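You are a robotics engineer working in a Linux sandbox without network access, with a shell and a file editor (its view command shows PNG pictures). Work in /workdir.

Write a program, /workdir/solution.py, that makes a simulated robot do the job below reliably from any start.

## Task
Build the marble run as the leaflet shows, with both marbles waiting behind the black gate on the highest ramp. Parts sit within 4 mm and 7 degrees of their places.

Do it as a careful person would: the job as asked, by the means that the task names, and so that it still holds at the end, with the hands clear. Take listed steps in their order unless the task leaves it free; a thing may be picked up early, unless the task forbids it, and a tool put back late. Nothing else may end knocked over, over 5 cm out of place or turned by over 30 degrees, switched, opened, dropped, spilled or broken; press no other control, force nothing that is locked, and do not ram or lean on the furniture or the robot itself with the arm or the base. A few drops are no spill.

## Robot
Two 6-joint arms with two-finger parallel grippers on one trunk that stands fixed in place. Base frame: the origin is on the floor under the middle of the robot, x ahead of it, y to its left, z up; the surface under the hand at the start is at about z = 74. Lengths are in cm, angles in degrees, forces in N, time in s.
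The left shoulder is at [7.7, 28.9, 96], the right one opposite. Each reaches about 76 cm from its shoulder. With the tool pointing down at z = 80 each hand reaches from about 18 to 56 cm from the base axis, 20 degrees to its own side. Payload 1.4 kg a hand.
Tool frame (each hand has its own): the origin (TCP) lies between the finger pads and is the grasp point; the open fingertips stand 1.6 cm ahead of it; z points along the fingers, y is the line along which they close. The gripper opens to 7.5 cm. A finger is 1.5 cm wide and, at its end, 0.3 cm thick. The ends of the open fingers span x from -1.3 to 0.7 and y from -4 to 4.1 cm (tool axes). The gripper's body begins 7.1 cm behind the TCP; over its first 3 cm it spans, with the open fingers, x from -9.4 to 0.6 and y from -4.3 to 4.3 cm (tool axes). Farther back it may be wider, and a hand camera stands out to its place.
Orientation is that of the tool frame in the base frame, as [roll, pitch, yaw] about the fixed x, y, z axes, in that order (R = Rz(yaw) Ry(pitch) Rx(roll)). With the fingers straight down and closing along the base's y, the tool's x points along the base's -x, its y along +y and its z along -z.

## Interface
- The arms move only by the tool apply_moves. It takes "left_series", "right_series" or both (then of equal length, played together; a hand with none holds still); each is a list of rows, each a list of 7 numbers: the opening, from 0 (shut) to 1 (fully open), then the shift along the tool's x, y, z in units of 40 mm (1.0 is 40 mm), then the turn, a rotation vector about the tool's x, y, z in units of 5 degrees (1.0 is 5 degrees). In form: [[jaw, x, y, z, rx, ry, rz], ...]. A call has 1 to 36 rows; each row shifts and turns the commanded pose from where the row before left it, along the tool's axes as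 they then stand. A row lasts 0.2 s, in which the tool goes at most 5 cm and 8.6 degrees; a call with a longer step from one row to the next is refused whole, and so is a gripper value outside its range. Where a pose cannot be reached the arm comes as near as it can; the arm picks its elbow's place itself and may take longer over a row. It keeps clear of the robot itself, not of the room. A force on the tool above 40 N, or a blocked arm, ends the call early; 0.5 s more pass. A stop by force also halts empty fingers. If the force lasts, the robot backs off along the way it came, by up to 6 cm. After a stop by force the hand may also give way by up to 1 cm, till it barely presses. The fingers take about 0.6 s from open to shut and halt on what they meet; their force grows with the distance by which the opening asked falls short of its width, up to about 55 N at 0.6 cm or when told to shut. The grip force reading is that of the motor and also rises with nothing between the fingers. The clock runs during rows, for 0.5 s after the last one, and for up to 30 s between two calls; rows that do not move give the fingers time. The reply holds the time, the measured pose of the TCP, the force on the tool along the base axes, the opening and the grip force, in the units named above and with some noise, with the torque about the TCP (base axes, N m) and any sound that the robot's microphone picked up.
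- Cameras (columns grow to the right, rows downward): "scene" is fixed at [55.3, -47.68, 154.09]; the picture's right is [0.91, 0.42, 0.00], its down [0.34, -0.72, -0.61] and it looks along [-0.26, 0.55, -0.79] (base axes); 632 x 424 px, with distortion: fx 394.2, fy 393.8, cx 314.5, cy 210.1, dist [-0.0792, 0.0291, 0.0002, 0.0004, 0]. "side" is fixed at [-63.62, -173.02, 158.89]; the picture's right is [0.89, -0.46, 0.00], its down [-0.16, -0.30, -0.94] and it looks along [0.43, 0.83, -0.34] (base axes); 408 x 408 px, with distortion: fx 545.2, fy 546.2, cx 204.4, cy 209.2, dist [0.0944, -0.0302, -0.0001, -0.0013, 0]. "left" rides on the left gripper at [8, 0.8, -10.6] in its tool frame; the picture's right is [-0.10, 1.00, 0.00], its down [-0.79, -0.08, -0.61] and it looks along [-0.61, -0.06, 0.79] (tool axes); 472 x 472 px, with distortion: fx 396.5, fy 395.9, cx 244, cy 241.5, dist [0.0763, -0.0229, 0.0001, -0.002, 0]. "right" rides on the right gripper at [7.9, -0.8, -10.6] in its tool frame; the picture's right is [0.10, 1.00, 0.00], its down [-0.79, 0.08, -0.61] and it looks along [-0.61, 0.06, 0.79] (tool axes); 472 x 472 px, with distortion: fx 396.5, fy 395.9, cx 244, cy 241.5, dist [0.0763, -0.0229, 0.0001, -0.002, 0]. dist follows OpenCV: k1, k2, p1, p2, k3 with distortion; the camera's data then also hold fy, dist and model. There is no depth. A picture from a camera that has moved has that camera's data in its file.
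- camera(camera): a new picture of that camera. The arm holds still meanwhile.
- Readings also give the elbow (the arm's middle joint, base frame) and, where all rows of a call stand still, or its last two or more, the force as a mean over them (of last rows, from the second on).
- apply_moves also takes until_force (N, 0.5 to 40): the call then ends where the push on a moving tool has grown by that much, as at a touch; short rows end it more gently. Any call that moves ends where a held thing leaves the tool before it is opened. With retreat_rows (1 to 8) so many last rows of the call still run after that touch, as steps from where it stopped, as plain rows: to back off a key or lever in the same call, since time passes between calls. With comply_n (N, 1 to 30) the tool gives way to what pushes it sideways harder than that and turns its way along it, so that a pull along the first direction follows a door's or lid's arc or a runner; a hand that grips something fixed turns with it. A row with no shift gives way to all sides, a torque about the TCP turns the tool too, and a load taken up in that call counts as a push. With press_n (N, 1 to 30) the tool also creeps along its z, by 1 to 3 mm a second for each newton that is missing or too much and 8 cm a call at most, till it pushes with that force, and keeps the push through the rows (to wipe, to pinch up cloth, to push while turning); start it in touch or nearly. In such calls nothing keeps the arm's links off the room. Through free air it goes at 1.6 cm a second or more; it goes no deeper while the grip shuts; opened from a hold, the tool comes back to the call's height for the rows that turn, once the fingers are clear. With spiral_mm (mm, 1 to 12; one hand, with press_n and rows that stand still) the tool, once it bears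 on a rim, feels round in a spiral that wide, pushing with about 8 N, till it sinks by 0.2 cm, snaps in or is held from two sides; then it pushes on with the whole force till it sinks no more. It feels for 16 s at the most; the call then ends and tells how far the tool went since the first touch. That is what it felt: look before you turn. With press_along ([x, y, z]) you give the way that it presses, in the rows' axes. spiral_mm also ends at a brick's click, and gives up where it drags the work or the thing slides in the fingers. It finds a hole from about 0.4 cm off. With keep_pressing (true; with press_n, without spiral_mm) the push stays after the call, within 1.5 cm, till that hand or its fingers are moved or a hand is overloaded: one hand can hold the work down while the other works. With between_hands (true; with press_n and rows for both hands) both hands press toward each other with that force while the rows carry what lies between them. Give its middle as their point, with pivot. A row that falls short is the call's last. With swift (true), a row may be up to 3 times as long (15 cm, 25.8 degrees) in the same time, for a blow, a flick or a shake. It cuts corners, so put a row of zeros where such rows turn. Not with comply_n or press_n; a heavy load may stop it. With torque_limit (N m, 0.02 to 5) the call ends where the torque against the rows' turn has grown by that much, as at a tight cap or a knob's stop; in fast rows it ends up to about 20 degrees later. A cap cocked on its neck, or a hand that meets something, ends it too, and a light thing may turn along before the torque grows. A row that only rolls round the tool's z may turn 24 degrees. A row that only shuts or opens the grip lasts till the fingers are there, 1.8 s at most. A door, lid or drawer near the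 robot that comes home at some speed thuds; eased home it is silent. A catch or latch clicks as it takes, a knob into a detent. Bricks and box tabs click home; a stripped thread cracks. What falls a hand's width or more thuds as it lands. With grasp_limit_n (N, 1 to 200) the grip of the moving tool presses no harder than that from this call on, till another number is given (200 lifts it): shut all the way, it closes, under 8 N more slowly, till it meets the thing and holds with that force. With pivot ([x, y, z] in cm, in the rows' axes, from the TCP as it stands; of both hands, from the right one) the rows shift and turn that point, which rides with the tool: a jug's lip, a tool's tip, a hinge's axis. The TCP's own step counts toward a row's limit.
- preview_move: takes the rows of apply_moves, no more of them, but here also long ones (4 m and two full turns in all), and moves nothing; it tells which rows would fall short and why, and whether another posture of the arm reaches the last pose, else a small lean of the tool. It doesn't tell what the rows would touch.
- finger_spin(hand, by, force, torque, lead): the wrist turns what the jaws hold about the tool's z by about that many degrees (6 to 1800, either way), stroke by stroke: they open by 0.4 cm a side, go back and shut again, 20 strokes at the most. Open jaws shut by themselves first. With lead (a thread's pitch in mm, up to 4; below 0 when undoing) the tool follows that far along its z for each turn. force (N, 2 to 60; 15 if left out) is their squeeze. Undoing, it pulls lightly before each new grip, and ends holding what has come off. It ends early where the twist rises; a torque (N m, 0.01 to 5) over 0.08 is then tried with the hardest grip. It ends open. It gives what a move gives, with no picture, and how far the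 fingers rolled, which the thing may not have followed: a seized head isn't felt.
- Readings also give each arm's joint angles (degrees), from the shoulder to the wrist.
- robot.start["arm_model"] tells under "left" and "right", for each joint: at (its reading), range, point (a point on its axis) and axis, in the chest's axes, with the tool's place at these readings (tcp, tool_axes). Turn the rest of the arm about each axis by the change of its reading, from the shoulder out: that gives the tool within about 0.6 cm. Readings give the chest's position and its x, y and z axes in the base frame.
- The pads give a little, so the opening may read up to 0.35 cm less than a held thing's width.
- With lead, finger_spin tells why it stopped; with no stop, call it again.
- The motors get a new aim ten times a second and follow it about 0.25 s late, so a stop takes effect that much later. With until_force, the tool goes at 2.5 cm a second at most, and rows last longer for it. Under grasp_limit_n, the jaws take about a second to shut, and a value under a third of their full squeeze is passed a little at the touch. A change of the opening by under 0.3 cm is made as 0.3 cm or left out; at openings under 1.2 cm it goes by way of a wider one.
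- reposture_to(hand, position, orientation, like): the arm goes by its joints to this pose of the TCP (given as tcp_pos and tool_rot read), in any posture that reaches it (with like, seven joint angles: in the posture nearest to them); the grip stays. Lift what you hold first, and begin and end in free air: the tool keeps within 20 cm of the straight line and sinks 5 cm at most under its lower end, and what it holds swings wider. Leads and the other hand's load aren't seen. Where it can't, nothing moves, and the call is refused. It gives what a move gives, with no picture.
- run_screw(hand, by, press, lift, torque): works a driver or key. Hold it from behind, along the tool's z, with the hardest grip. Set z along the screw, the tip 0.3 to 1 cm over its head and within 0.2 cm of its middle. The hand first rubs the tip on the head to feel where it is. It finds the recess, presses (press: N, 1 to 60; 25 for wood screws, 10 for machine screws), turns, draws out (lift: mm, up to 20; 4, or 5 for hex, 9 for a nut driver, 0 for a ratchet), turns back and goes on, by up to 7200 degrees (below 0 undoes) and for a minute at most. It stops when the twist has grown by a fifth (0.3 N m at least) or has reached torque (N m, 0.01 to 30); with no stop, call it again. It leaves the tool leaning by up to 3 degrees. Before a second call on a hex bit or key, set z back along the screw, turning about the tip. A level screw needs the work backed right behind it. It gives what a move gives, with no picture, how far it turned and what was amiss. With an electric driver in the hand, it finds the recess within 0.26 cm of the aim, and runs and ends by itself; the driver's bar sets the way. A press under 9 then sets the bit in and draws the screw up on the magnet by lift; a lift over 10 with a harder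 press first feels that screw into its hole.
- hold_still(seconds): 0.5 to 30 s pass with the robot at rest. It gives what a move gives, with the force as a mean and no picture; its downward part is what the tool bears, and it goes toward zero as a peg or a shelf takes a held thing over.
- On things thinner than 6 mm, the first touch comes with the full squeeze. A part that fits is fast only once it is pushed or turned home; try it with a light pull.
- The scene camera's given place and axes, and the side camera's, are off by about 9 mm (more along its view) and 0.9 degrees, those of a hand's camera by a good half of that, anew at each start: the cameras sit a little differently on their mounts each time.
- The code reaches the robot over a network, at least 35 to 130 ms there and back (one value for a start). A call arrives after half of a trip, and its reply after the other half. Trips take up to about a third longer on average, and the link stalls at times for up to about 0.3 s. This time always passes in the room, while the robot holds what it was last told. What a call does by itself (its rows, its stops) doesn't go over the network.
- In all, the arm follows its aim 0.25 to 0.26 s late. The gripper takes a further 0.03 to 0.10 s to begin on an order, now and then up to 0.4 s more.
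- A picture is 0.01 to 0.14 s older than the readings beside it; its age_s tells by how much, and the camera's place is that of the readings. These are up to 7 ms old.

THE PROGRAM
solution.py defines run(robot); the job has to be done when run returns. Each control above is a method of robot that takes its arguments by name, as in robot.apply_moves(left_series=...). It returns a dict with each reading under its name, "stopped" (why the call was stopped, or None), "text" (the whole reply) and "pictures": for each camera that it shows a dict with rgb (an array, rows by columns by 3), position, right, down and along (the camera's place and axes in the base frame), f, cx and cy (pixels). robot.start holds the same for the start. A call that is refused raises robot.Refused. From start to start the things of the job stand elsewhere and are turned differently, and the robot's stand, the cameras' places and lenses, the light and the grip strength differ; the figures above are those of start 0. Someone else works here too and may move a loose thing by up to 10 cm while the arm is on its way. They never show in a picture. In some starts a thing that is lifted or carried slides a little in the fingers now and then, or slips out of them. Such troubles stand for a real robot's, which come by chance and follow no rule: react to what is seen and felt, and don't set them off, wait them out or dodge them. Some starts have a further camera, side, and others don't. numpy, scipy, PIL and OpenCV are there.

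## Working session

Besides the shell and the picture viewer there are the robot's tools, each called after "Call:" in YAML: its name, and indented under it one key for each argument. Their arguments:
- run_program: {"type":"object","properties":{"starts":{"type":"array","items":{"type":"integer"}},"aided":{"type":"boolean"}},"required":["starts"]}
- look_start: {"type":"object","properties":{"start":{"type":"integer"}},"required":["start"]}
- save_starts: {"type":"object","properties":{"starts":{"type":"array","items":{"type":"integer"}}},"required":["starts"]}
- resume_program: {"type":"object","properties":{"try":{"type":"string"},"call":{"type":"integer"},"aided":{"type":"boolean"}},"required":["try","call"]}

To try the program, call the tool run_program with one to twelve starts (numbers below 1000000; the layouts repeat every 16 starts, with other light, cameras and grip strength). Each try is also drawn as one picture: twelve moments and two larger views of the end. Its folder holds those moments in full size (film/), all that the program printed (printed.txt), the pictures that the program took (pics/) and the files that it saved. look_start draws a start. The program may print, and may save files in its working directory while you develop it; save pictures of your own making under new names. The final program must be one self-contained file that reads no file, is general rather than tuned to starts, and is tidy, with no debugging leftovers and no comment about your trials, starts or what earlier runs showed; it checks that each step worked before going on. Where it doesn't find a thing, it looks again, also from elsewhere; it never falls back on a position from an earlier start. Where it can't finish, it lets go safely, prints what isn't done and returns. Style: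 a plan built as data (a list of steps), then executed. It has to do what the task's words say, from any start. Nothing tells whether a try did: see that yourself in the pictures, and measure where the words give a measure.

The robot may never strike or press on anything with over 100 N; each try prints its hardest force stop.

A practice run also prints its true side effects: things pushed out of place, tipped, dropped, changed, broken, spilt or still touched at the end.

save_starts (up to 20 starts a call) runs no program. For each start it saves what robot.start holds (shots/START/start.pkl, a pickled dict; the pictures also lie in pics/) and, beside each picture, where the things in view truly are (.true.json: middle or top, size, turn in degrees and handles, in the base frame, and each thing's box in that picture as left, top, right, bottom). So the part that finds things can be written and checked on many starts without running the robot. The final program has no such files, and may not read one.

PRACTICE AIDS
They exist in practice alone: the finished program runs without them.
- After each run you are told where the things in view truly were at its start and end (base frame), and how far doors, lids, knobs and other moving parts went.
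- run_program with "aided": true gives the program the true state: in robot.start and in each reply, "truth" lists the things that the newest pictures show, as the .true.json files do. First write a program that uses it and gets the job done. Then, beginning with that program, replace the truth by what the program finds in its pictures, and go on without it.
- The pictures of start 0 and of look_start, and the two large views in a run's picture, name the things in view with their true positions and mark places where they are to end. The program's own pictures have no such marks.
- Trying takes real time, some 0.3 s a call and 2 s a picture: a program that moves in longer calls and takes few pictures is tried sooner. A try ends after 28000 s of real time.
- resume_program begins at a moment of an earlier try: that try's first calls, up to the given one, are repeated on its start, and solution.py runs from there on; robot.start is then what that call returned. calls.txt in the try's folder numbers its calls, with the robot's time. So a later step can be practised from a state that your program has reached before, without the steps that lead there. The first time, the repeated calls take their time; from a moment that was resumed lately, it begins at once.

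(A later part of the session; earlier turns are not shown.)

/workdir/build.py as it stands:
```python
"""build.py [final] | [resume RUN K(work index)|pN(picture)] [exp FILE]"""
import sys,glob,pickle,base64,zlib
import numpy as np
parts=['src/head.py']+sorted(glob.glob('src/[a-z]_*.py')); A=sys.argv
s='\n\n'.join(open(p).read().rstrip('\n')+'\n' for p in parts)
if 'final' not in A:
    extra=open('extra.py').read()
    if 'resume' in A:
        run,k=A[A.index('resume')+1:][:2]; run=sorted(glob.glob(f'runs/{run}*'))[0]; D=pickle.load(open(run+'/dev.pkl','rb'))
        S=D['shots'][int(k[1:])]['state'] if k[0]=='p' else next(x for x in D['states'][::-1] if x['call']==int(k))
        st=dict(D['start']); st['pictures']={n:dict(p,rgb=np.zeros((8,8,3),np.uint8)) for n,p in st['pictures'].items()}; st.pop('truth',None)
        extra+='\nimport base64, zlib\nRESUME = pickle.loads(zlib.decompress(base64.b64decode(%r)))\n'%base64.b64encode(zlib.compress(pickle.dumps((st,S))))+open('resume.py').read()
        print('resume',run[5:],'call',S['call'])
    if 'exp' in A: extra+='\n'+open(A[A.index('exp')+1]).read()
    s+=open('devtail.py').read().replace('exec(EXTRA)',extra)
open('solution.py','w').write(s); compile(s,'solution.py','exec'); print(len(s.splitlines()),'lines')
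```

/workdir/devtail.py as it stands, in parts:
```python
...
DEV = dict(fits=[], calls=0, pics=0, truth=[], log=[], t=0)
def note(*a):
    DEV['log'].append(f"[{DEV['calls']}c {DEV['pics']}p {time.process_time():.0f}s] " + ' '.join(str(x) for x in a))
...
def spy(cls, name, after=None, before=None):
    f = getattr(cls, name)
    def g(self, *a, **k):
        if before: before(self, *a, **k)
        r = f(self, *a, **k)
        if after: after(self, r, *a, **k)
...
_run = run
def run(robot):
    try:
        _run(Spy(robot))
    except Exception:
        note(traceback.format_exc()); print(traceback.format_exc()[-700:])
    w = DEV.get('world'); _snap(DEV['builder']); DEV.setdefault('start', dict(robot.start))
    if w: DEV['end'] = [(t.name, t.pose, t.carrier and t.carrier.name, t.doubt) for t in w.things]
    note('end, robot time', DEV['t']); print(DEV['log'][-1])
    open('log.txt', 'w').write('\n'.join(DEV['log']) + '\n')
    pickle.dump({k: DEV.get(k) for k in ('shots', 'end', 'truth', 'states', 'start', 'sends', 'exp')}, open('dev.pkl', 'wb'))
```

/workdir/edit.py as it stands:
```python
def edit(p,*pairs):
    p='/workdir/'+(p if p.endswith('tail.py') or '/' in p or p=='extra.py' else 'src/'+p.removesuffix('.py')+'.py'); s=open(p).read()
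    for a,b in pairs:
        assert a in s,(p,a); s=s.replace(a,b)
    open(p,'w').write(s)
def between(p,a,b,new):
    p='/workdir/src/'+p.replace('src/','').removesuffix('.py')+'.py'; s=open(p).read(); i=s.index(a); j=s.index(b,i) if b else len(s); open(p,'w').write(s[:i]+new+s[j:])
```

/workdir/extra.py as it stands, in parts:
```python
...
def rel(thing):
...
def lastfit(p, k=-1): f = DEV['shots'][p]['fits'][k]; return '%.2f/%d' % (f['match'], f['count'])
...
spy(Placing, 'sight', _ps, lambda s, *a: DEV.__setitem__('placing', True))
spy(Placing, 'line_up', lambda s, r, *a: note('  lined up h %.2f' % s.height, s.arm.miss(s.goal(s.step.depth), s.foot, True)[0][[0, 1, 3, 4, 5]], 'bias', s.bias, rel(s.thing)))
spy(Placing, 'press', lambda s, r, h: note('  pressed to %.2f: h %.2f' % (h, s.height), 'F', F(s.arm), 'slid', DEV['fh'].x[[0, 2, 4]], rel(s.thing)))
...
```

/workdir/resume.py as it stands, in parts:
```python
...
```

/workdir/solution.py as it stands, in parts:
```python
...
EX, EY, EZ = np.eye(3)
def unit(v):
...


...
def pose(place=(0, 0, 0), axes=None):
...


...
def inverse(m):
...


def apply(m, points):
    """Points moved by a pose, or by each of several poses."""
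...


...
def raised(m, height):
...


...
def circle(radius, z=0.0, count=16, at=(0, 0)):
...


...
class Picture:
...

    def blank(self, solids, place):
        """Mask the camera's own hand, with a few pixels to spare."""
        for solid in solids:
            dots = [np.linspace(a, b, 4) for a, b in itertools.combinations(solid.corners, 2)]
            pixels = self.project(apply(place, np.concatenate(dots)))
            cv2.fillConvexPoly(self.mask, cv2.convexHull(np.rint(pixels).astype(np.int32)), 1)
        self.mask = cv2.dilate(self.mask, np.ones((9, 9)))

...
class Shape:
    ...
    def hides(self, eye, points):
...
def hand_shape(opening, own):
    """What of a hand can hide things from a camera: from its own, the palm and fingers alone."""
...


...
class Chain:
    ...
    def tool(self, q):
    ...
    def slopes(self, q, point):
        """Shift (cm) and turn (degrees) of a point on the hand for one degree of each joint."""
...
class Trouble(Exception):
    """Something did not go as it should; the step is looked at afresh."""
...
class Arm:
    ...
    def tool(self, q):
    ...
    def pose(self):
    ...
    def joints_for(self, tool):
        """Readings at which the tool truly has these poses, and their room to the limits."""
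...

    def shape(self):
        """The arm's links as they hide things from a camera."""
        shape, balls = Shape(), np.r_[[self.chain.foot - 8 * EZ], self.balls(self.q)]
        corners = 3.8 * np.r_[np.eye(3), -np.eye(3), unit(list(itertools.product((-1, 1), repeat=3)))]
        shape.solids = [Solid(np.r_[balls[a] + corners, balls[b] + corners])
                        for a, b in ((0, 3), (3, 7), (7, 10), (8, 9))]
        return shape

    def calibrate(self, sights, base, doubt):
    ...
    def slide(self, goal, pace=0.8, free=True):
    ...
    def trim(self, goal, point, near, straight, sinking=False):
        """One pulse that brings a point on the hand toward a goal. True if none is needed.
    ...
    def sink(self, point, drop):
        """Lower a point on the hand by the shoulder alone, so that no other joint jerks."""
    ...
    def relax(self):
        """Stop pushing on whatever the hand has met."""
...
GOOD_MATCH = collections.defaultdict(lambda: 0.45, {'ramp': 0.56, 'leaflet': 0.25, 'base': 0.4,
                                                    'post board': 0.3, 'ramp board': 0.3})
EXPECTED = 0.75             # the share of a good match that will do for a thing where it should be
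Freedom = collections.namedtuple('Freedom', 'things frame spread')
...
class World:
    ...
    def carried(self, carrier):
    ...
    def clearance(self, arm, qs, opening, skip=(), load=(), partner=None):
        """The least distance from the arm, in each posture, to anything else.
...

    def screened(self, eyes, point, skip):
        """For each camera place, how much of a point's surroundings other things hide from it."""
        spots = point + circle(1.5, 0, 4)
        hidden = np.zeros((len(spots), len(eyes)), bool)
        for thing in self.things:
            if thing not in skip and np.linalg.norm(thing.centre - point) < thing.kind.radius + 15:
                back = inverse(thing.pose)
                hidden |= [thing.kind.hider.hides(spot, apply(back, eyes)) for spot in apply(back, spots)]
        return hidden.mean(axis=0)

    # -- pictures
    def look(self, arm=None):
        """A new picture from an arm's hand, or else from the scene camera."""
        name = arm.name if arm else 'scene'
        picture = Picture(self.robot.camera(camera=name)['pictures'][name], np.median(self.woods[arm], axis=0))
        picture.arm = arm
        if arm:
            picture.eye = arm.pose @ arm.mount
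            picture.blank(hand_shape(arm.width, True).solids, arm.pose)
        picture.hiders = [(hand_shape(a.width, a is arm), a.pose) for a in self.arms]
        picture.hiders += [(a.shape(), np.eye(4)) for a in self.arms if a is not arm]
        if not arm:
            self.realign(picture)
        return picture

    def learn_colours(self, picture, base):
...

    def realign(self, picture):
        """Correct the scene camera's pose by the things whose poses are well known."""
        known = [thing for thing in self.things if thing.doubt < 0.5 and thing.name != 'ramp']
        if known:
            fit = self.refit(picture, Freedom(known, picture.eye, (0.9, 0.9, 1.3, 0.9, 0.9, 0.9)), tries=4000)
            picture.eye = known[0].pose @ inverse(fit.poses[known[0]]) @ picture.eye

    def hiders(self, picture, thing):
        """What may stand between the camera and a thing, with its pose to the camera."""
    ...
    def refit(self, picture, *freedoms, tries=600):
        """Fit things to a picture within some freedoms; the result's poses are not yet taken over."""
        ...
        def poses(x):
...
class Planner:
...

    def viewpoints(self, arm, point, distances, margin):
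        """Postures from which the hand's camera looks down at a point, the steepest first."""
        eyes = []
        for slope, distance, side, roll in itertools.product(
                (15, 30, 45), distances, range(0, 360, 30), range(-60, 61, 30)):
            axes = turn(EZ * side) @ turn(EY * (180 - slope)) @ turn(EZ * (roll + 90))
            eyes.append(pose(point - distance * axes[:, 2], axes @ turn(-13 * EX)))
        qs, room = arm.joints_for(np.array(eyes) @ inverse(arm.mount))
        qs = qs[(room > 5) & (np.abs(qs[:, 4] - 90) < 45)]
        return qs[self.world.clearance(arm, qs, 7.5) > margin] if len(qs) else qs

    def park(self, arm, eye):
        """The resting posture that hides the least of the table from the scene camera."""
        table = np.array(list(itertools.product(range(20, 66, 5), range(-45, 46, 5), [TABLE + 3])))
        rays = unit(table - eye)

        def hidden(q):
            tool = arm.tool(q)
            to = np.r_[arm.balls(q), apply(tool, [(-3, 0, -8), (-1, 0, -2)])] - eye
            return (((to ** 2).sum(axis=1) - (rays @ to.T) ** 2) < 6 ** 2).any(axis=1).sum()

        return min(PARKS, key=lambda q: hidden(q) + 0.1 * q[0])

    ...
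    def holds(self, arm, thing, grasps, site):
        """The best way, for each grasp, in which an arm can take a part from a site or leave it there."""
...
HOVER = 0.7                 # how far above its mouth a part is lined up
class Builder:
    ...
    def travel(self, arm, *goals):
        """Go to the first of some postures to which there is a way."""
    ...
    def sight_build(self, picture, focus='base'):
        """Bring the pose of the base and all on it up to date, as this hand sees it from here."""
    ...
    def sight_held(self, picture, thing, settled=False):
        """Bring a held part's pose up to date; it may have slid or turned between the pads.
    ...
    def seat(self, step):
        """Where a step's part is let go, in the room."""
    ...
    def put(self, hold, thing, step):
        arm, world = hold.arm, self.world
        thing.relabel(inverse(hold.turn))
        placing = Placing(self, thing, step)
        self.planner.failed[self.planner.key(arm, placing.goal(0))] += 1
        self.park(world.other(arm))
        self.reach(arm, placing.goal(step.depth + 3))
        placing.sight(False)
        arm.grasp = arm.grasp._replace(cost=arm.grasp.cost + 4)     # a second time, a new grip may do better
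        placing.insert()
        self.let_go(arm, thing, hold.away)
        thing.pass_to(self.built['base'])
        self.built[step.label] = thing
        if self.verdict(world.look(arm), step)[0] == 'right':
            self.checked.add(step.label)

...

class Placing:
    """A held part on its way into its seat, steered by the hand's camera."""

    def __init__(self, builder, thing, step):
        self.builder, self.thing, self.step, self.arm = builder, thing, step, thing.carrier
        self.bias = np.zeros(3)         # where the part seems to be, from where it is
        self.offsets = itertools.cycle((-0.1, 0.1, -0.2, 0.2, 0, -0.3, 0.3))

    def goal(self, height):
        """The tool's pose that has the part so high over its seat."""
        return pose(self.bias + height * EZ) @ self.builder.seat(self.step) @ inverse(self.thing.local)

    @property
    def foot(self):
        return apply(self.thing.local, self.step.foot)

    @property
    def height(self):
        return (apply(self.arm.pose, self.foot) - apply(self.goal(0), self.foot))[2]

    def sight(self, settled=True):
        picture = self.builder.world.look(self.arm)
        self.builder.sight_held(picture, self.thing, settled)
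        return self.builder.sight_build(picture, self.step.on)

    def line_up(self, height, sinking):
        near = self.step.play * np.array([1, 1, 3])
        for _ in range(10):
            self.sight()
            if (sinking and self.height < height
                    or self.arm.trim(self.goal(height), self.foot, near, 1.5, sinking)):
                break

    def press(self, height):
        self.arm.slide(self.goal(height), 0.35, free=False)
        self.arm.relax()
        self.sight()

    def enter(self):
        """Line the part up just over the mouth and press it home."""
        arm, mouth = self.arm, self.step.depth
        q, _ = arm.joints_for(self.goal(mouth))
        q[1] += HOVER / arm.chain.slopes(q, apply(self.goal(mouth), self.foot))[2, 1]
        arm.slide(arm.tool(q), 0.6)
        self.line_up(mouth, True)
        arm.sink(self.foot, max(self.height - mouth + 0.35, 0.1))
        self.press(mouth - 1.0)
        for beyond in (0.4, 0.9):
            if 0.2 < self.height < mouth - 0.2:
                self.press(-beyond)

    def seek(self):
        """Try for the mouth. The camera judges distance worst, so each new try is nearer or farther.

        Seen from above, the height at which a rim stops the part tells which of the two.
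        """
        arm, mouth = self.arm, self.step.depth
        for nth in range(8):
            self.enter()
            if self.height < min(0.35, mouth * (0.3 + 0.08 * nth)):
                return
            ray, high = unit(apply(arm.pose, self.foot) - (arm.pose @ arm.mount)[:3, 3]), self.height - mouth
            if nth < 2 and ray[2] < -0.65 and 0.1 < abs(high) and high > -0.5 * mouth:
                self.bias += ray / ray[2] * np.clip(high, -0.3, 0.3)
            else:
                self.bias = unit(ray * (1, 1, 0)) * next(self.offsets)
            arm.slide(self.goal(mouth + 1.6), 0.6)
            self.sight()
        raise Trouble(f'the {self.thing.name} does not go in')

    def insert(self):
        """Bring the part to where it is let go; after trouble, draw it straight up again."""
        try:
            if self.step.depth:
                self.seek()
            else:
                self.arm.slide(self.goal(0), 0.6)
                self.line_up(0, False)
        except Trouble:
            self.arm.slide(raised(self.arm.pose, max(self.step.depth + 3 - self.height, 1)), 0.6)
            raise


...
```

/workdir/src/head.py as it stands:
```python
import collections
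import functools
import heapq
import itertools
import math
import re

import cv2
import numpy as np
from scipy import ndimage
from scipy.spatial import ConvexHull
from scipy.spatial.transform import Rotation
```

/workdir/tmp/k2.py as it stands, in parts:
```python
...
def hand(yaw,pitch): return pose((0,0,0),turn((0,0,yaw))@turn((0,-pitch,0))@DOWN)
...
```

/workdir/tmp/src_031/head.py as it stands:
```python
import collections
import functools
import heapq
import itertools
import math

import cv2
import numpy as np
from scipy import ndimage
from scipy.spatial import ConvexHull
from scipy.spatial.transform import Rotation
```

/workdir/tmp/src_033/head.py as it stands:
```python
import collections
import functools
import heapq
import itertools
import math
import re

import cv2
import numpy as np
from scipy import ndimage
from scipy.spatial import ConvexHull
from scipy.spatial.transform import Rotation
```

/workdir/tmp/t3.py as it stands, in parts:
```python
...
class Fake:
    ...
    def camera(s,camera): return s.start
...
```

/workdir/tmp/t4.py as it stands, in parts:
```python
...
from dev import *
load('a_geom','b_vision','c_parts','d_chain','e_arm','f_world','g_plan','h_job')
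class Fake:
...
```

```bash
cd /workdir && python3 - <<'E'
from edit import *
edit('f_world',
('''    def screened(self, eyes, point, skip):
        """For each camera place, how much of a point's surroundings other things hide from it."""
        spots = point + circle(1.5, 0, 4)
        hidden = np.zeros((len(spots), len(eyes)), bool)
        for thing in self.things:
            if thing not in skip and np.linalg.norm(thing.centre - point) < thing.kind.radius + 15:
                back = inverse(thing.pose)
                hidden |= [thing.kind.hider.hides(spot, apply(back, eyes)) for spot in apply(back, spots)]
        return hidden.mean(axis=0)
''','''    def screened(self, eyes, point, skip, arms=()):
        """For each camera place, how much of a point's surroundings things and arms hide from it."""
        spots = point + circle(1.5, 0, 4)
        bodies = [body for arm in arms for body in arm.bodies()]
        bodies += [(thing.kind.hider, thing.pose) for thing in self.things
                   if thing not in skip and np.linalg.norm(thing.centre - point) < thing.kind.radius + 15]
        hidden = np.zeros((len(spots), len(eyes)), bool)
        for shape, place in bodies:
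            back = inverse(place)
            hidden |= [shape.hides(spot, apply(back, eyes)) for spot in apply(back, spots)]
        return hidden.mean(axis=0)
'''),
('''            picture.blank(hand_shape(arm.width, True).solids, arm.pose)
        picture.hiders = [(hand_shape(a.width, a is arm), a.pose) for a in self.arms]
        picture.hiders += [(a.shape(), np.eye(4)) for a in self.arms if a is not arm]
        if not arm:
            self.realign(picture)
        return picture
''','''            picture.hiders = [(hand_shape(arm.width, True), arm.pose), *self.other(arm).bodies()]
            picture.blank(*picture.hiders[0])
        else:
            picture.hiders = [body for arm in self.arms for body in arm.bodies()]
            self.realign(picture, [thing for thing in self.things if thing.doubt < 0.5 and thing.name != 'ramp'])
        return picture
'''),
('''    def realign(self, picture):
        """Correct the scene camera's pose by the things whose poses are well known."""
        known = [thing for thing in self.things if thing.doubt < 0.5 and thing.name != 'ramp']
        if known:
            fit = self.refit(picture, Freedom(known, picture.eye, (0.9, 0.9, 1.3, 0.9, 0.9, 0.9)), tries=4000)
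            picture.eye = known[0].pose @ inverse(fit.poses[known[0]]) @ picture.eye
''','''    def realign(self, picture, known, spread=(0.9, 0.9, 1.3, 0.9, 0.9, 0.9)):
        """Correct a camera's pose by things whose poses are well known."""
        if not known:
            return None
        fit = self.refit(picture, Freedom(known, picture.eye, spread), tries=4000)
        picture.eye = known[0].pose @ inverse(fit.poses[known[0]]) @ picture.eye
        return fit
'''))
edit('b_vision',('''    def blank(self, solids, place):
        """Mask the camera's own hand, with a few pixels to spare."""
        for solid in solids:''','''    def blank(self, hand, place):
        """Mask the camera's own hand, with a few pixels to spare."""
        for solid in hand.solids:'''))
edit('e_arm',('''    def shape(self):
        """The arm's links as they hide things from a camera."""''','''    def bodies(self):
        """The hand and the links as they hide things from a camera, each with its pose."""'''),
('''(7, 10), (8, 9))]
        return shape
''','''(7, 10), (8, 9))]
        return [(hand_shape(self.width, False), self.pose), (shape, np.eye(4))]
'''))
edit('g_plan',('''    def viewpoints(self, arm, point, distances, margin):''','''    def viewpoints(self, arm, point, distances, margin, slopes=(15, 30, 45)):'''),
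('''        for slope, distance, side, roll in itertools.product(
                (15, 30, 45), distances, range(0, 360, 30), range(-60, 61, 30)):''','''        for slope, distance, side, roll in itertools.product(
                slopes, distances, range(0, 360, 30), range(-60, 61, 30)):'''),
('''    def park(self, arm, eye):''','''    def side_views(self, arm, thing, foot, ray):
        """Postures, the best first, from which an arm sees across a ray what the other one holds."""
        world, other = self.world, thing.carrier
        qs = self.viewpoints(arm, foot, (20, 26, 32), 3.0, (15, 30, 45, 60, 72))
        if not len(qs):
            return qs
        eyes = (arm.tool(qs) @ arm.mount)[:, :3, 3]
        along = np.abs(unit(foot - eyes) @ ray)
        hidden = sum(world.screened(eyes, point, [thing], [other]) for point in (foot, thing.centre)) / 2
        costs = along ** 2 + 1.5 * hidden + np.linalg.norm(foot - eyes, axis=1) / 60 + (eyes - foot)[:, 2] / 100
        usable = (along < 0.8) & (hidden < 0.7) & (world.clearance(arm, qs, 7.5, partner=other.q) > 4)
        return qs[usable][np.argsort(costs[usable])]

    def park(self, arm, eye):'''))
between('h_job','class Placing:','def run(robot)','''class Placing:
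    """A held part on its way into its seat, steered by the hand's camera.

    A camera judges distance worst. Where that tells, the other hand helps by looking from the side.
    """

    def __init__(self, builder, thing, step):
        self.builder, self.world, self.thing, self.step = builder, builder.world, thing, step
        self.arm, self.helper = thing.carrier, None
        self.bias, self.offset = np.zeros((2, 3))   # where the part seems to be, from where it is; a try beside that

    def goal(self, height):
        """The tool's pose that has the part so high over its seat."""
        shift = self.bias + self.offset + height * EZ
        return pose(shift) @ self.builder.seat(self.step) @ inverse(self.thing.local)

    @property
    def foot(self):
        return apply(self.thing.local, self.step.foot)

    @property
    def height(self):
        return (apply(self.arm.pose, self.foot) - apply(self.goal(0), self.foot))[2]

    @property
    def ray(self):
        """The way in which the hand's camera sees the part's foot."""
        return self.arm.pose[:3, :3] @ unit(self.foot - self.arm.mount[:3, 3])

    def sight(self, settled=True):
        picture = self.world.look(self.arm)
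        self.builder.sight_held(picture, self.thing, settled)
        self.builder.sight_build(picture, self.step.on)
        if self.helper:
            self.sight_aside(self.world.look(self.helper))

    def sight_aside(self, picture):
        """Take from the helper's picture how much nearer or farther the part is than it seems."""
        world, thing, base = self.world, self.thing, self.builder.built['base']
        if world.realign(picture, [base, *world.carried(base)], (0.4, 0.4, 0.5, 0.7, 0.7, 0.7)).match > 0.4:
            foot, across = apply(thing.pose, self.step.foot), unit(np.cross(EZ, self.ray))
            frame = pose(foot, np.c_[self.ray, across, np.cross(self.ray, across)])
            fit = world.refit(picture, Freedom([thing], frame, (0.5, 0.05, 0.15, 0.4, 2.0, 0.4)), tries=1500)
            if fit.count > 15 and fit.match > EXPECTED * GOOD_MATCH[thing.name]:
                self.bias = foot - apply(fit.poses[thing], self.step.foot)

    def call_helper(self):
        """Bring the other hand to a new side view, if there is one."""
        other, foot = self.world.other(self.arm), apply(self.arm.pose, self.foot)
        qs = self.builder.planner.side_views(other, self.thing, foot, self.ray)
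        with contextlib.suppress(Trouble):
            other.opening = 7.5
            self.builder.travel(other, *[q for q in qs if np.abs(q - other.q).max() > 25][:4])
            self.helper = other

    def line_up(self, height, sinking):
        near = self.step.play * np.array([1, 1, 3])
        for _ in range(10):
            self.sight()
            if (sinking and self.height < height
                    or self.arm.trim(self.goal(height), self.foot, near, 1.5, sinking)):
                break

    def press(self, height):
        self.arm.slide(self.goal(height), 0.35, free=False)
        self.arm.relax()
        self.sight()

    def enter(self):
        """Line the part up just over the mouth and press it home."""
        arm, mouth = self.arm, self.step.depth
        q, _ = arm.joints_for(self.goal(mouth))
        q[1] += HOVER / arm.chain.slopes(q, apply(self.goal(mouth), self.foot))[2, 1]
        arm.slide(arm.tool(q), 0.6)
        self.line_up(mouth, True)
        arm.sink(self.foot, max(self.height - mouth + 0.35, 0.1))
        self.press(mouth - 1.0)
        for beyond in (0.4, 0.9):
            if 0.2 < self.height < mouth - 0.2:
                self.press(-beyond)

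    def seek(self):
        """Try for the mouth, first where it seems to be, then a little nearer and farther."""
        mouth, offsets = self.step.depth, iter((-0.1, 0.1, -0.2, 0.2, -0.3, 0.3, -0.45, 0.45))
        for nth in range(8):
            if nth in (1, 4) or nth == 0 and self.ray[2] > -0.6:
                self.call_helper()
                self.sight()
            if nth > 2 or nth and not self.helper:
                self.offset = unit(self.ray * (1, 1, 0)) * next(offsets) * (nth != 4 or not self.helper)
            self.enter()
            if self.height < min(0.35, mouth * (0.3 + 0.08 * nth)):
                return
            self.arm.slide(self.goal(mouth + 1.6), 0.6)
            self.sight()
        raise Trouble(f'the {self.thing.name} does not go in')

    def insert(self):
        """Bring the part to where it is let go; after trouble, draw it straight up again."""
        try:
            if self.step.depth:
                self.seek()
            else:
                self.arm.slide(self.goal(0), 0.6)
                self.line_up(0, False)
        except Trouble:
            self.arm.slide(raised(self.arm.pose, max(self.step.depth + 3 - self.height, 1)), 0.6)
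            raise


''')
edit('h_job',('''        placing.insert()
''','''        placing.insert()
        self.park(world.other(arm))
'''))
edit('head',('import collections\n','import collections\nimport contextlib\n'))
E
cat src/head.py; grep -n "\.shape()\|realign\|\.blank" *.py src/*.py | grep -v solution.py; cat devtail.py | head -90
```

```text
import collections
import contextlib
import functools
import heapq
import itertools
import math
import re

import cv2
import numpy as np
from scipy import ndimage
from scipy.spatial import ConvexHull
from scipy.spatial.transform import Rotation
ba.py:10:        if a['name']==S['arm']: p.blank(hand_shape(a['width'],True).solids,a['pose'])
src/f_world.py:149:            picture.blank(*picture.hiders[0])
src/f_world.py:152:            self.realign(picture, [thing for thing in self.things if thing.doubt < 0.5 and thing.name != 'ramp'])
src/f_world.py:166:    def realign(self, picture, known, spread=(0.9, 0.9, 1.3, 0.9, 0.9, 0.9)):
src/h_job.py:572:        if world.realign(picture, [base, *world.carried(base)], (0.4, 0.4, 0.5, 0.7, 0.7, 0.7)).match > 0.4:


# ======================= dev wrapper (not in the final program)
import pickle, time, traceback
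np.set_printoptions(precision=2, suppress=True, linewidth=200)
DEV = dict(fits=[], calls=0, pics=0, truth=[], log=[], t=0)
def note(*a):
    DEV['log'].append(f"[{DEV['calls']}c {DEV['pics']}p {time.process_time():.0f}s] " + ' '.join(str(x) for x in a))
class Spy:
    def __init__(s, robot): s._r = robot; s.start = robot.start; s.Refused = robot.Refused
    def __getattr__(s, n):
        f = getattr(s._r, n)
        def g(**k):
            r = f(**k); DEV['calls'] += 1; DEV['t'] = r.get('t', DEV['t'])
            if n == 'camera': DEV['pics'] += 1; DEV['data'] = r['pictures'][k['camera']]
            else: DEV['reply'] = r
            if r.get('truth'): DEV['truth'] = r['truth']
            if n != 'preview_move' and (r.get('stopped') or 'out of reach' in r.get('text', '')): note('STOP', n, r.get('stopped'), r['text'].split('\nt:')[0][:300].replace('\n', ' | '))
            return r
        return g
def spy(cls, name, after=None, before=None):
    f = getattr(cls, name)
    def g(self, *a, **k):
        if before: before(self, *a, **k)
        r = f(self, *a, **k)
        if after: after(self, r, *a, **k)
        return r
    setattr(cls, name, g)
def _look(w, p, arm=None):
    p.n = DEV['pics']; DEV['world'] = w
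    d = dict(DEV['data']); d['rgb'] = cv2.imencode('.png', np.asarray(d['rgb']), [cv2.IMWRITE_PNG_COMPRESSION, 1])[1]
    DEV.setdefault('shots', {})[p.n] = dict(data=d, arm=arm and arm.name, eye=p.eye, truth=DEV['truth'], call=DEV['calls'], fits=[], state=snapshot(DEV['builder']),
        arms=[dict(name=a.name, q=a.q, width=a.width, pose=a.pose, mount=a.mount, errors=a.errors) for a in w.arms],
        things=[(t.name, t.pose, t.carrier and t.carrier.name, t.doubt) for t in w.things])
spy(World, 'look', _look)
def _refit(w, fit, p, *fr, **k):
    if hasattr(p, 'n'):
        DEV['shots'][p.n]['fits'].append(dict(names=[t.name for t in fit.poses], starts=[t.pose for t in fit.poses], poses=list(fit.poses.values()), known=[t in w.things for t in fit.poses],
            match=fit.match, count=fit.count, share=fit.share, x=fit.x, sd=np.sqrt(np.diag(fit.cover)), spread=fit.spread,
            px=np.concatenate([o.pixels for o in fit.outlines]).astype(np.float32), hits=np.concatenate(getattr(fit, 'hits', [[]])).astype(np.float16)))
spy(World, 'refit', _refit)
spy(Arm, 'calibrate', lambda a, r, s, b, d: note('calib', a.name, len(s), round(r[1], 1), r[0][:2, 3], *( [a.errors] if len(s) >= 5 else [])))
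spy(Arm, 'resync', None, lambda a: note('resync', a.name))
spy(World, 'forget', None, lambda w, t: note('forget', t.name, t.centre))
def snapshot(b):
    w = b.world; T = w.things
    ref = lambda c: None if c is None else c.name if c in w.arms else T.index(c)
    return dict(call=DEV['calls'], pic=DEV['pics'], checked=set(b.checked), woods={a and a.name: v for a, v in w.woods.items()}, built={k: T.index(t) for k, t in b.built.items() if t in T},
        things=[dict({k: v for k, v in vars(t).items() if k != 'kind'}, carrier=ref(t.carrier)) for t in T],
        arms=[{k: (tuple(v) if k == 'grasp' and v else np.copy(v) if isinstance(v, np.ndarray) else v) for k, v in vars(a).items() if k not in ('robot', 'chain')} for a in w.arms])
def _snap(b, *a):
    DEV['builder'] = b; DEV.setdefault('states', []).append(snapshot(b))
spy(Builder, 'work', None, _snap)
spy(Builder, 'survey', None, _snap)
exec(EXTRA)
_run = run
def run(robot):
    try:
        _run(Spy(robot))
    except Exception:
        note(traceback.format_exc()); print(traceback.format_exc()[-700:])
    w = DEV.get('world'); _snap(DEV['builder']); DEV.setdefault('start', dict(robot.start))
    if w: DEV['end'] = [(t.name, t.pose, t.carrier and t.carrier.name, t.doubt) for t in w.things]
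    note('end, robot time', DEV['t']); print(DEV['log'][-1])
    open('log.txt', 'w').write('\n'.join(DEV['log']) + '\n')
    pickle.dump({k: DEV.get(k) for k in ('shots', 'end', 'truth', 'states', 'start', 'sends', 'exp')}, open('dev.pkl', 'wb'))
```

```bash
cd /workdir && python3 - <<'E'
from edit import *
edit('h_job',('''        mouth, offsets = self.step.depth, iter((-0.1, 0.1, -0.2, 0.2, -0.3, 0.3, -0.45, 0.45))
        for nth in range(8):
            if nth in (1, 4) or nth == 0 and self.ray[2] > -0.6:
                self.call_helper()
                self.sight()
            if nth > 2 or nth and not self.helper:
                self.offset = unit(self.ray * (1, 1, 0)) * next(offsets) * (nth != 4 or not self.helper)
''','''        mouth = self.step.depth
        for nth, offset in enumerate((0, 0, -0.1, 0.1, 0, -0.25, 0.25, -0.4, 0.4)):
            if not offset and (nth or self.ray[2] > -0.6):
                self.call_helper()
                self.sight()
            self.offset = unit(self.ray * (1, 1, 0)) * offset
'''))
edit('extra.py',("spy(Placing, 'line_up',","""spy(Placing, 'sight_aside', lambda s, r, p: note('  . aside', lastfit(p.n, 0), lastfit(p.n), DEV['shots'][p.n]['fits'][-1]['x'], 'bias', s.bias))
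spy(Planner, 'side_views', lambda s, r, a, t, f, ray: note('  side views', len(r), 'ray', ray, *[((a.tool(q) @ a.mount)[:3, 3] - f).round(0) for q in r[:2]]))
spy(Placing, 'line_up',"""),("'bias', s.bias, rel(s.thing)))","'bias', s.bias + s.offset, rel(s.thing)))"))
E
python3 build.py resume 033_start15 295
```

```text
resume 033_start15 call 295
2759 lines
```

Call:
resume_program:
  try: "033_start15"
  call: 295
  aided: true

```text
start 15: the program ran to its end; ended at 2068 s after 790 calls; force stops 0; side effects: none; picture: runs/034_start15/film.png
truly, at the start (base frame, cm): marble run base middle [46.5, -4.5, 75.5], turned -81.0 degrees; catch cup middle [42.0, -28.5, 76.3], turned 104.0 degrees; red post middle [56.3, -27.6, 83.2], turned -92.0 degrees; wooden ramp middle [33.8, 20.8, 78.4], turned -77.0 degrees; yellow post middle [56.1, -35.1, 81.4], turned -92.0 degrees; wooden ramp middle [40.1, 22.2, 78.4], turned -77.0 degrees; green post middle [50.3, -27.4, 79.6], turned -92.0 degrees; wooden ramp middle [46.3, 23.6, 78.4], turned -77.0 degrees; blue post middle [50.1, -34.9, 77.8], turned -92.0 degrees; wooden ramp middle [52.6, 25.0, 78.4], turned -77.0 degrees; start gate middle [42.5, -35.6, 76.7], turned -92.0 degrees; glass marble middle [45.6, -20.1, 75.2], turned 151.0 degrees; glass marble middle [35.3, -33.4, 76.3], turned -92.0 degrees; ramp board middle [42.4, 22.7, 75.6], turned -77.0 degrees; post board middle [45.2, -31.2, 75.1], turned -92.0 degrees; marble run leaflet middle [72.1, 2.1, 87.3], turned -88.0 degrees
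truly, at the end (base frame, cm): marble run base middle [44.1, -4.2, 75.5], turned -65.0 degrees; catch cup middle [52.5, -6.9, 78.0], turned 113.0 degrees; red post middle [50.0, -2.6, 82.9], turned -65.0 degrees; wooden ramp middle [50.2, -3.2, 92.4], turned 115.0 degrees; yellow post middle [42.5, 1.7, 81.1], turned 24.0 degrees; wooden ramp middle [43.1, 1.9, 88.8], turned -157.0 degrees; green post middle [38.2, -5.7, 79.3], turned -65.0 degrees; wooden ramp middle [38.0, -5.2, 85.2], turned -67.0 degrees; blue post middle [45.6, -10.1, 77.5], turned -66.0 degrees; wooden ramp middle [45.1, -10.3, 81.6], turned 23.0 degrees; start gate middle [48.8, 0.0, 93.4], turned -65.0 degrees; glass marble middle [50.6, -3.5, 93.3], turned 179.0 degrees; glass marble middle [49.4, -1.3, 93.0], turned 111.0 degrees
gate: the gate does not go in
gate: the right arm cannot reach that far
gate: the gate is not seen in the hand
gate: the gate is not seen in the hand
gate: the base is not where it was
The marble run is built.
[1085c 504p 384s] end, robot time 2067.7
```

```bash
cd /workdir && ./lg 034_start15 | cut -c1-170 | head -120
```

```text
[295c 104p 2s] WORK ramp on the yellow post
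[295c 104p 3s] route ramp [23.77 -7.54 102.01] ['put right 2.0 [2.1 . 3.5] [-.7 -. -.8]']
[297c 105p 3s] side views 7 ray [.89 .19 -.42] [-. 28. 16.] [-. 28. 16.]
[328c 125p 14s] lined up h 2.94 [.02 .01 .1 .22 .13] bias [-.51 -.1 .37] TRUE [-6.11 1.68 15.2] yaw -90 tilt 1 err [.13 -.59 .27]
[333c 127p 15s] pressed to 1.10: h 1.19 F [-.5 -1. .5] slid [. -. .] TRUE [-5.93 1.55 13.4] yaw -90 tilt 0 err [-.05 -.14 -.12]
[337c 129p 16s] pressed to -.40: h .06 F [1. .3 -.8] slid [-. . .] TRUE [-6.01 1.66 12.3] yaw -90 tilt 1 err [-.02 -.07 -.11]
[340c 129p 16s] grip right 7.1 7.12
[342c 130p 16s] CHECK ramp on the yellow post right .70/354/0.1 .73/318/0.8 .74/323/0.8 [.01 -.04 .13 -.12 .1 -.47] TRUE [-6.01 1.66 12.2] yaw -90 tilt 0 err [.01 -.06 -.
[342c 130p 16s] WORK red post
[342c 130p 17s] route red post [56.45 -27.28 83.22] ['take right .8 [-.4 . 7.4] [.5 . -.9]', 'put right .8 [-.4 . 7.4] [.5 . -.9]']
[344c 131p 17s] loose red post [56.03 -27.48 83.05] .90/118 [.31 .12 .07 .62 2.02 -.06]
[346c 132p 17s] loose red post [56.3 -27.42 83.04] .94/175 [.29 .12 .1 .63 1.94 -.38]
[348c 132p 18s] grip right 0 1.92
[350c 133p 18s] held by right .90/118 [-.1 .01 -.1 -.15 -.43 .14]
[350c 133p 18s] WORK red post
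[350c 133p 18s] route red post [56.54 -27.44 87.76] ['put right .9 [-.4 -. 7.5] [.5 -. -.9]']
[359c 137p 20s] lined up h 2.87 [-.03 .01 .16 .44 -.05] bias [. . .] TRUE [.84 5.94 9.3] yaw 1 tilt 0 err [.07 .15 -.13]
[363c 138p 20s] pressed to 1.10: h 2.24 F [-9.3 -4.6 -3.7] slid [-.04 . 2.32] TRUE [.87 6.14 8.7] yaw 1 tilt 2 err [.03 .17 -.16]
[365c 139p 21s] side views 0 ray [.48 .1 -.87]
[365c 139p 21s] TROUBLE no free way for the left arm
[372c 143p 23s] lined up h 2.82 [.04 .01 .12 -.06 .04] bias [. . .] TRUE [.84 5.94 9.2] yaw 1 tilt 1 err [.08 .14 -.08]
[376c 144p 23s] pressed to 1.10: h 1.99 F [-2.1 -1.2 -2.] slid [. -. .] TRUE [.92 5.83 8.4] yaw 1 tilt 1 err [.1 .1 -.11]
[384c 148p 25s] lined up h 2.79 [-.03 -.02 -.04 -.04 .02] bias [-.1 -.02 .] TRUE [.84 5.94 9.2] yaw 1 tilt 1 err [.09 .11 -.11]
[388c 149p 25s] pressed to 1.10: h 2.05 F [-7.2 -4.4 -4.3] slid [. -. .] TRUE [.91 5.73 8.5] yaw 1 tilt 1 err [.09 .15 -.15]
[406c 158p 29s] lined up h 3.17 [-.04 -.02 .23 -.2 -.05] bias [.1 .02 .] TRUE [.79 6.25 9.6] yaw 1 tilt 1 err [.06 .09 -.13]
[410c 159p 29s] pressed to 1.10: h 1.26 F [-7. -4.8 -3.7] slid [. -. .] TRUE [.97 6.12 7.7] yaw 1 tilt 0 err [.09 .1 -.14]
[413c 160p 30s] pressed to -.40: h -.13 F [-2.2 -1. -1.3] slid [. . .] TRUE [.97 6.12 6.3] yaw 1 tilt 0 err [.08 .15 -.13]
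[414c 160p 30s] grip right 5.0 5.02
[416c 161p 30s] CHECK red post right .74/287/0.1 .83/118/0.4 .84/120/0.4 [-.06 .01 -.01 -.24 .08 -.24] TRUE [.95 6.02 6.3] yaw 0 tilt 0 err [.05 -.02 .]
[416c 161p 30s] WORK ramp on the red post
[416c 161p 37s] route ramp [33.7 21.31 78.75] ['take left .2 [-5. . 4.5] [. . -1.]', 'pass right 3.9 [. -.6 1.2] [. 1. .]', 'pass left 3.9 [.6 . 3.5] [-.8 . -.6]', 'put l
[419c 162p 38s] loose ramp [33.63 20.97 78.33] .73/415 [-.02 -.02 .13 .23 -.12 -.13]
[421c 163p 38s] loose ramp [33.67 20.99 78.46] .72/410 [-.01 -. .12 .51 -.41 -.15]
[423c 163p 38s] grip left 0 3.74
[425c 164p 38s] held by left .70/368 [.07 -.01 -.03 -.25 -.16 -.55]
[425c 164p 38s] WORK ramp on the red post
[425c 164p 44s] route ramp [33.54 20.95 83.01] ['pass right 3.9 [. -.6 1.2] [. 1. .]', 'pass left 3.9 [.6 . 3.5] [-.8 . -.6]', 'put left 3.8 [.6 . 3.5] [-.8 . -.6]']
[428c 165p 45s] held by left .67/370 [. -.01 -.01 -.29 .06 -.45]
[430c 166p 45s] held by right .67/331 [-.52 -.36 .25 -.67 -.76 -.4]
[436c 167p 46s] held by right .69/348 [.07 . .08 1.1 .26 .09]
[438c 167p 46s] grip right 0 2.81
[439c 167p 46s] grip left 7.1 7.15
[441c 167p 46s] resync left
[443c 168p 46s] held by right .73/366 [-. -.01 .01 -.51 -.24 -.42]
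[443c 168p 46s] WORK ramp on the red post
[443c 168p 46s] route ramp [30.83 -12.11 99.62] ['pass left 3.8 [.6 . 3.5] [-.8 . -.6]', 'put left 3.8 [.6 . 3.5] [-.8 . -.6]']
[445c 169p 47s] held by right .70/366 [-. -. .01 -.45 -.07 -.35]
[448c 170p 47s] held by left .63/381 [.22 -.25 .02 -.58 .06 -.17]
[450c 171p 48s] held by left .63/345 [.04 .06 -.05 .1 .16 .23]
[454c 171p 48s] grip left 0 3.72
[455c 171p 48s] grip right 6.22 6.21
[458c 172p 48s] held by left .54/234 [-.09 -. -.02 .18 .5 .21]
[458c 172p 48s] WORK ramp on the red post
[458c 172p 49s] route ramp [20.33 -3.08 99.85] ['put left 3.6 [.7 -. 3.4] [-.8 -. -.6]']
[460c 173p 49s] side views 33 ray [.13 -.96 -.24] [-21. -12. 8.] [-21. -12. 8.]
[472c 181p 54s] lined up h 2.60 [-.03 .03 .29 .24 .07] bias [-.09 .18 .15] TRUE [1.66 6.01 18.5] yaw -180 tilt 1 err [-.27 -.06 -.01]
[477c 183p 55s] pressed to 1.10: h .98 F [.7 .5 -.2] slid [-. . -.] TRUE [1.55 5.93 16.9] yaw -180 tilt 1 err [.06 .03 -.12]
[481c 185p 57s] pressed to -.40: h -.16 F [-5.1 1.7 -1.5] slid [. . -.] TRUE [1.66 6.01 15.9] yaw -180 tilt 1 err [.01 .04 -.15]
[483c 185p 57s] grip left 7.1 7.12
[485c 186p 57s] CHECK ramp on the red post right .63/406/0.1 .70/336/0.9 .70/336/0.9 [.09 -.05 -.01 .38 -.75 -.02] TRUE [1.56 6.03 15.8] yaw -180 tilt 0 err [.04 -.03 -.0
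[485c 186p 57s] WORK gate
[485c 186p 58s] route gate [42.46 -35.53 76.91] ['take right 1.6 [. .5 3.4] [. -.6 -.8]', 'put right 1.7 [. .5 3.4] [. -.6 -.8]']
[486c 186p 58s] resync left
[489c 187p 59s] loose gate [42.31 -35.42 76.75] .69/95 [.01 .04 .01 1.96 .04 -.15]
[491c 188p 59s] loose gate [42.28 -35.46 76.77] .57/92 [.01 .01 .01 .44 .16 .57]
[494c 188p 59s] grip right 0 .31
[496c 189p 59s] held by right .49/64 [.03 -. -.03 . -.26 .24]
[496c 189p 59s] WORK gate
[496c 189p 59s] route gate [42.5 -35.52 81.45] ['put right 1.3 [-. .5 3.6] [-. -.6 -.8]']
[499c 190p 60s] side views 5 ray [.88 .17 -.44] [-. 28. 16.] [-15. 26. 10.]
[515c 200p 67s] lined up h 2.64 [.03 .02 -.76 -.68 -.49] bias [.08 .01 .36] TRUE [-1.78 6.05 19.3] yaw 0 tilt 2 err [.02 .08 .39]
[520c 202p 68s] pressed to .27: h 1.78 F [-5.4 -4.5 -2.9] slid [-. 1.22 -.03] TRUE [-1.87 6.07 17.2] yaw -1 tilt 0 err [.05 .08 1.6]
[523c 204p 69s] side views 6 ray [.92 .16 -.37] [-. 28. 16.] [-. 28. 16.]
[538c 214p 76s] lined up h 2.26 [-.01 -.04 .08 .07 -.26] bias [.08 .01 .36] TRUE [-1.96 6.18 18.1] yaw -1 tilt 1 err [.1 .01 1.19]
[543c 216p 77s] pressed to .27: h 1.99 F [-3.2 -2.1 -.3] slid [-. -. .] TRUE [-2.52 7.08 17.8] yaw -1 tilt 4 err [.35 -.66 1.25]
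[544c 216p 78s] resync right
[578c 238p 90s] lined up h 2.66 [-.36 -.25 1.32 -3.12 .65] bias [.01 .01 -.04] TRUE [-1.86 6.17 18.2] yaw -1 tilt 2 err [.06 .11 1.1]
[583c 240p 91s] pressed to .27: h 2.42 F [1.3 1. .5] slid [. -. .] TRUE [-2.18 6.72 17.9] yaw 0 tilt 4 err [.16 -.19 1.13]
[587c 242p 92s] resync right
[618c 262p 103s] lined up h 2.51 [-.25 -.18 -.4 1.43 .11] bias [.18 .04 -.01] TRUE [-1.81 6.46 18.] yaw -1 tilt 2 err [.06 -.03 1.17]
[623c 264p 105s] pressed to .27: h 2.45 F [-4.1 -1.9 -2.3] slid [. -. .] TRUE [-2.14 6.92 17.9] yaw 0 tilt 3 err [.07 -.4 1.14]
[626c 266p 106s] side views 5 ray [.88 .17 -.44] [-15. 26. 10.] [-15. 26. 10.]
[661c 288p 118s] lined up h 2.50 [-.19 -.13 -.58 -1.81 -.36] bias [.06 .02 .11] TRUE [-1.89 5.97 18.1] yaw 0 tilt 1 err [.02 .14 1.13]
[666c 290p 119s] pressed to .27: h 2.28 F [-2.4 -1.1 -2.2] slid [-. -. .] TRUE [-2.47 6.77 17.8] yaw 0 tilt 5 err [.1 -.47 1.14]
[700c 312p 132s] lined up h 2.48 [-.01 -.07 .25 -2.45 -.3] bias [-.19 -.03 .11] TRUE [-2.05 5.59 18.1] yaw 1 tilt 0 err [.04 .12 1.12]
[705c 314p 133s] pressed to .27: h 2.57 F [-2.3 -.7 -1.4] slid [-. -. .] TRUE [-2.55 6.28 18.1] yaw 0 tilt 5 err [.16 -.11 1.2]
[739c 336p 145s] lined up h 2.49 [-.21 .05 -.7 -2.22 -.34] bias [.32 .06 .13] TRUE [-1.96 6.18 18.1] yaw 1 tilt 0 err [.19 .17 1.12]
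[744c 338p 146s] pressed to .27: h 1.99 F [-6.3 -5.5 -2.1] slid [-. -.38 .02] TRUE [-2.62 7.1 18.1] yaw 0 tilt 5 err [.15 -.04 .82]
[778c 360p 157s] lined up h 2.73 [-.08 .04 .89 .05 .37] bias [-.31 -.05 -.07] TRUE [-1.92 5.77 18.4] yaw 0 tilt 1 err [.13 .05 .94]
[783c 362p 158s] pressed to .27: h 2.45 F [-3.9 -2.2 -1.] slid [-. -. -.] TRUE [-2.7 6.6 18.] yaw 0 tilt 4 err [.34 -.2 1.08]
[810c 380p 168s] lined up h 2.42 [-.03 . .43 .1 -.18] bias [.47 .08 -.04] TRUE [-1.91 6.48 18.2] yaw 0 tilt 1 err [.16 .08 .84]
[815c 382p 169s] pressed to .27: h 2.14 F [-4.2 -2.4 -1.3] slid [. . .] TRUE [-2.48 7.38 17.8] yaw 0 tilt 4 err [.21 -.34 .99]
[818c 384p 170s] TROUBLE the gate does not go in
[819c 384p 170s] resync right
[821c 384p 170s] grip right 0 .31
[821c 384p 170s] WORK gate
[821c 384p 170s] route gate [53.98 -.68 98.56] ['put right 3.4 [. .5 2.6] [-. -.6 -.8]']
[824c 385p 171s] side views 6 ray [.89 .16 -.43] [-. 25. 8.] [-15. 26. 10.]
[856c 405p 184s] lined up h 2.73 [. -. .13 .15 -.04] bias [. . .] TRUE [-1.89 5.97 18.5] yaw 0 tilt 2 err [.12 .03 .92]
[861c 407p 185s] pressed to .27: h 2.06 F [.6 -1. .1] slid [. . .] TRUE [-2.55 6.88 17.8] yaw 0 tilt 4 err [.2 -.31 .92]
[864c 409p 186s] side views 5 ray [.87 .15 -.47] [-15. 26. 10.] [-15. 26. 10.]
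[885c 423p 194s] lined up h 2.52 [-.02 .02 -.09 -.02 .19] bias [.01 . .08] TRUE [-1.89 5.97 18.4] yaw -1 tilt 2 err [.16 .13 .88]
[890c 425p 195s] pressed to .27: h 2.70 F [-2.1 -1.4 -1.4] slid [.05 .99 .09] TRUE [-1.97 6.08 16.8] yaw -1 tilt 1 err [.14 .72 1.22]
[890c 425p 195s] TROUBLE the right arm cannot reach that far
[892c 425p 196s] grip right 0 .31
[892c 425p 196s] WORK gate
[892c 425p 200s] route gate [53.15 -1.33 96.33] ['pass left 7.6 [-.2 . 4.4] [. . -1.]', 'pass right 5.3 [.7 . -.2] [-.5 . .9]', 'pass left 5.5 [-1. . 3.7] [.9 . -.5]', 'p
[896c 426p 200s] TROUBLE the gate is not seen in the hand
[897c 426p 200s] grip right 0 .31
[897c 426p 200s] WORK gate
[897c 426p 205s] route gate [32.5 -.58 99.27] ['pass left 7.6 [-.2 . 4.4] [. . -1.]', 'pass right 5.3 [.7 . -.2] [-.5 . .9]', 'pass left 5.5 [-1. . 3.7] [.9 . -.5]', 'put
[899c 427p 205s] TROUBLE the gate is not seen in the hand
[900c 427p 205s] grip right 0 .31
[900c 427p 205s] WORK gate
[903c 427p 206s] resync right
[905c 427p 206s] grip right 4.2 4.21
[906c 427p 206s] forget gate [47.32 11.16 80.68]
[932c 436p 339s] route gate [39.84 10.99 75.85] ['take right 1.0 [. .4 .4] [. -.5 .9]', 'pass left 5.5 [-1. . 3.7] [.9 . -.5]', 'put left 3.7 [-1. . 3.7] [.9 . -.5]']
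[937c 437p 339s] loose gate [40.44 10.86 75.76] .75/141 [-.02 .14 .19 -.05 .06 -.09]
[940c 438p 340s] loose gate [40.5 11.03 76.02] .73/137 [.06 .17 .25 .65 .1 1.16]
```

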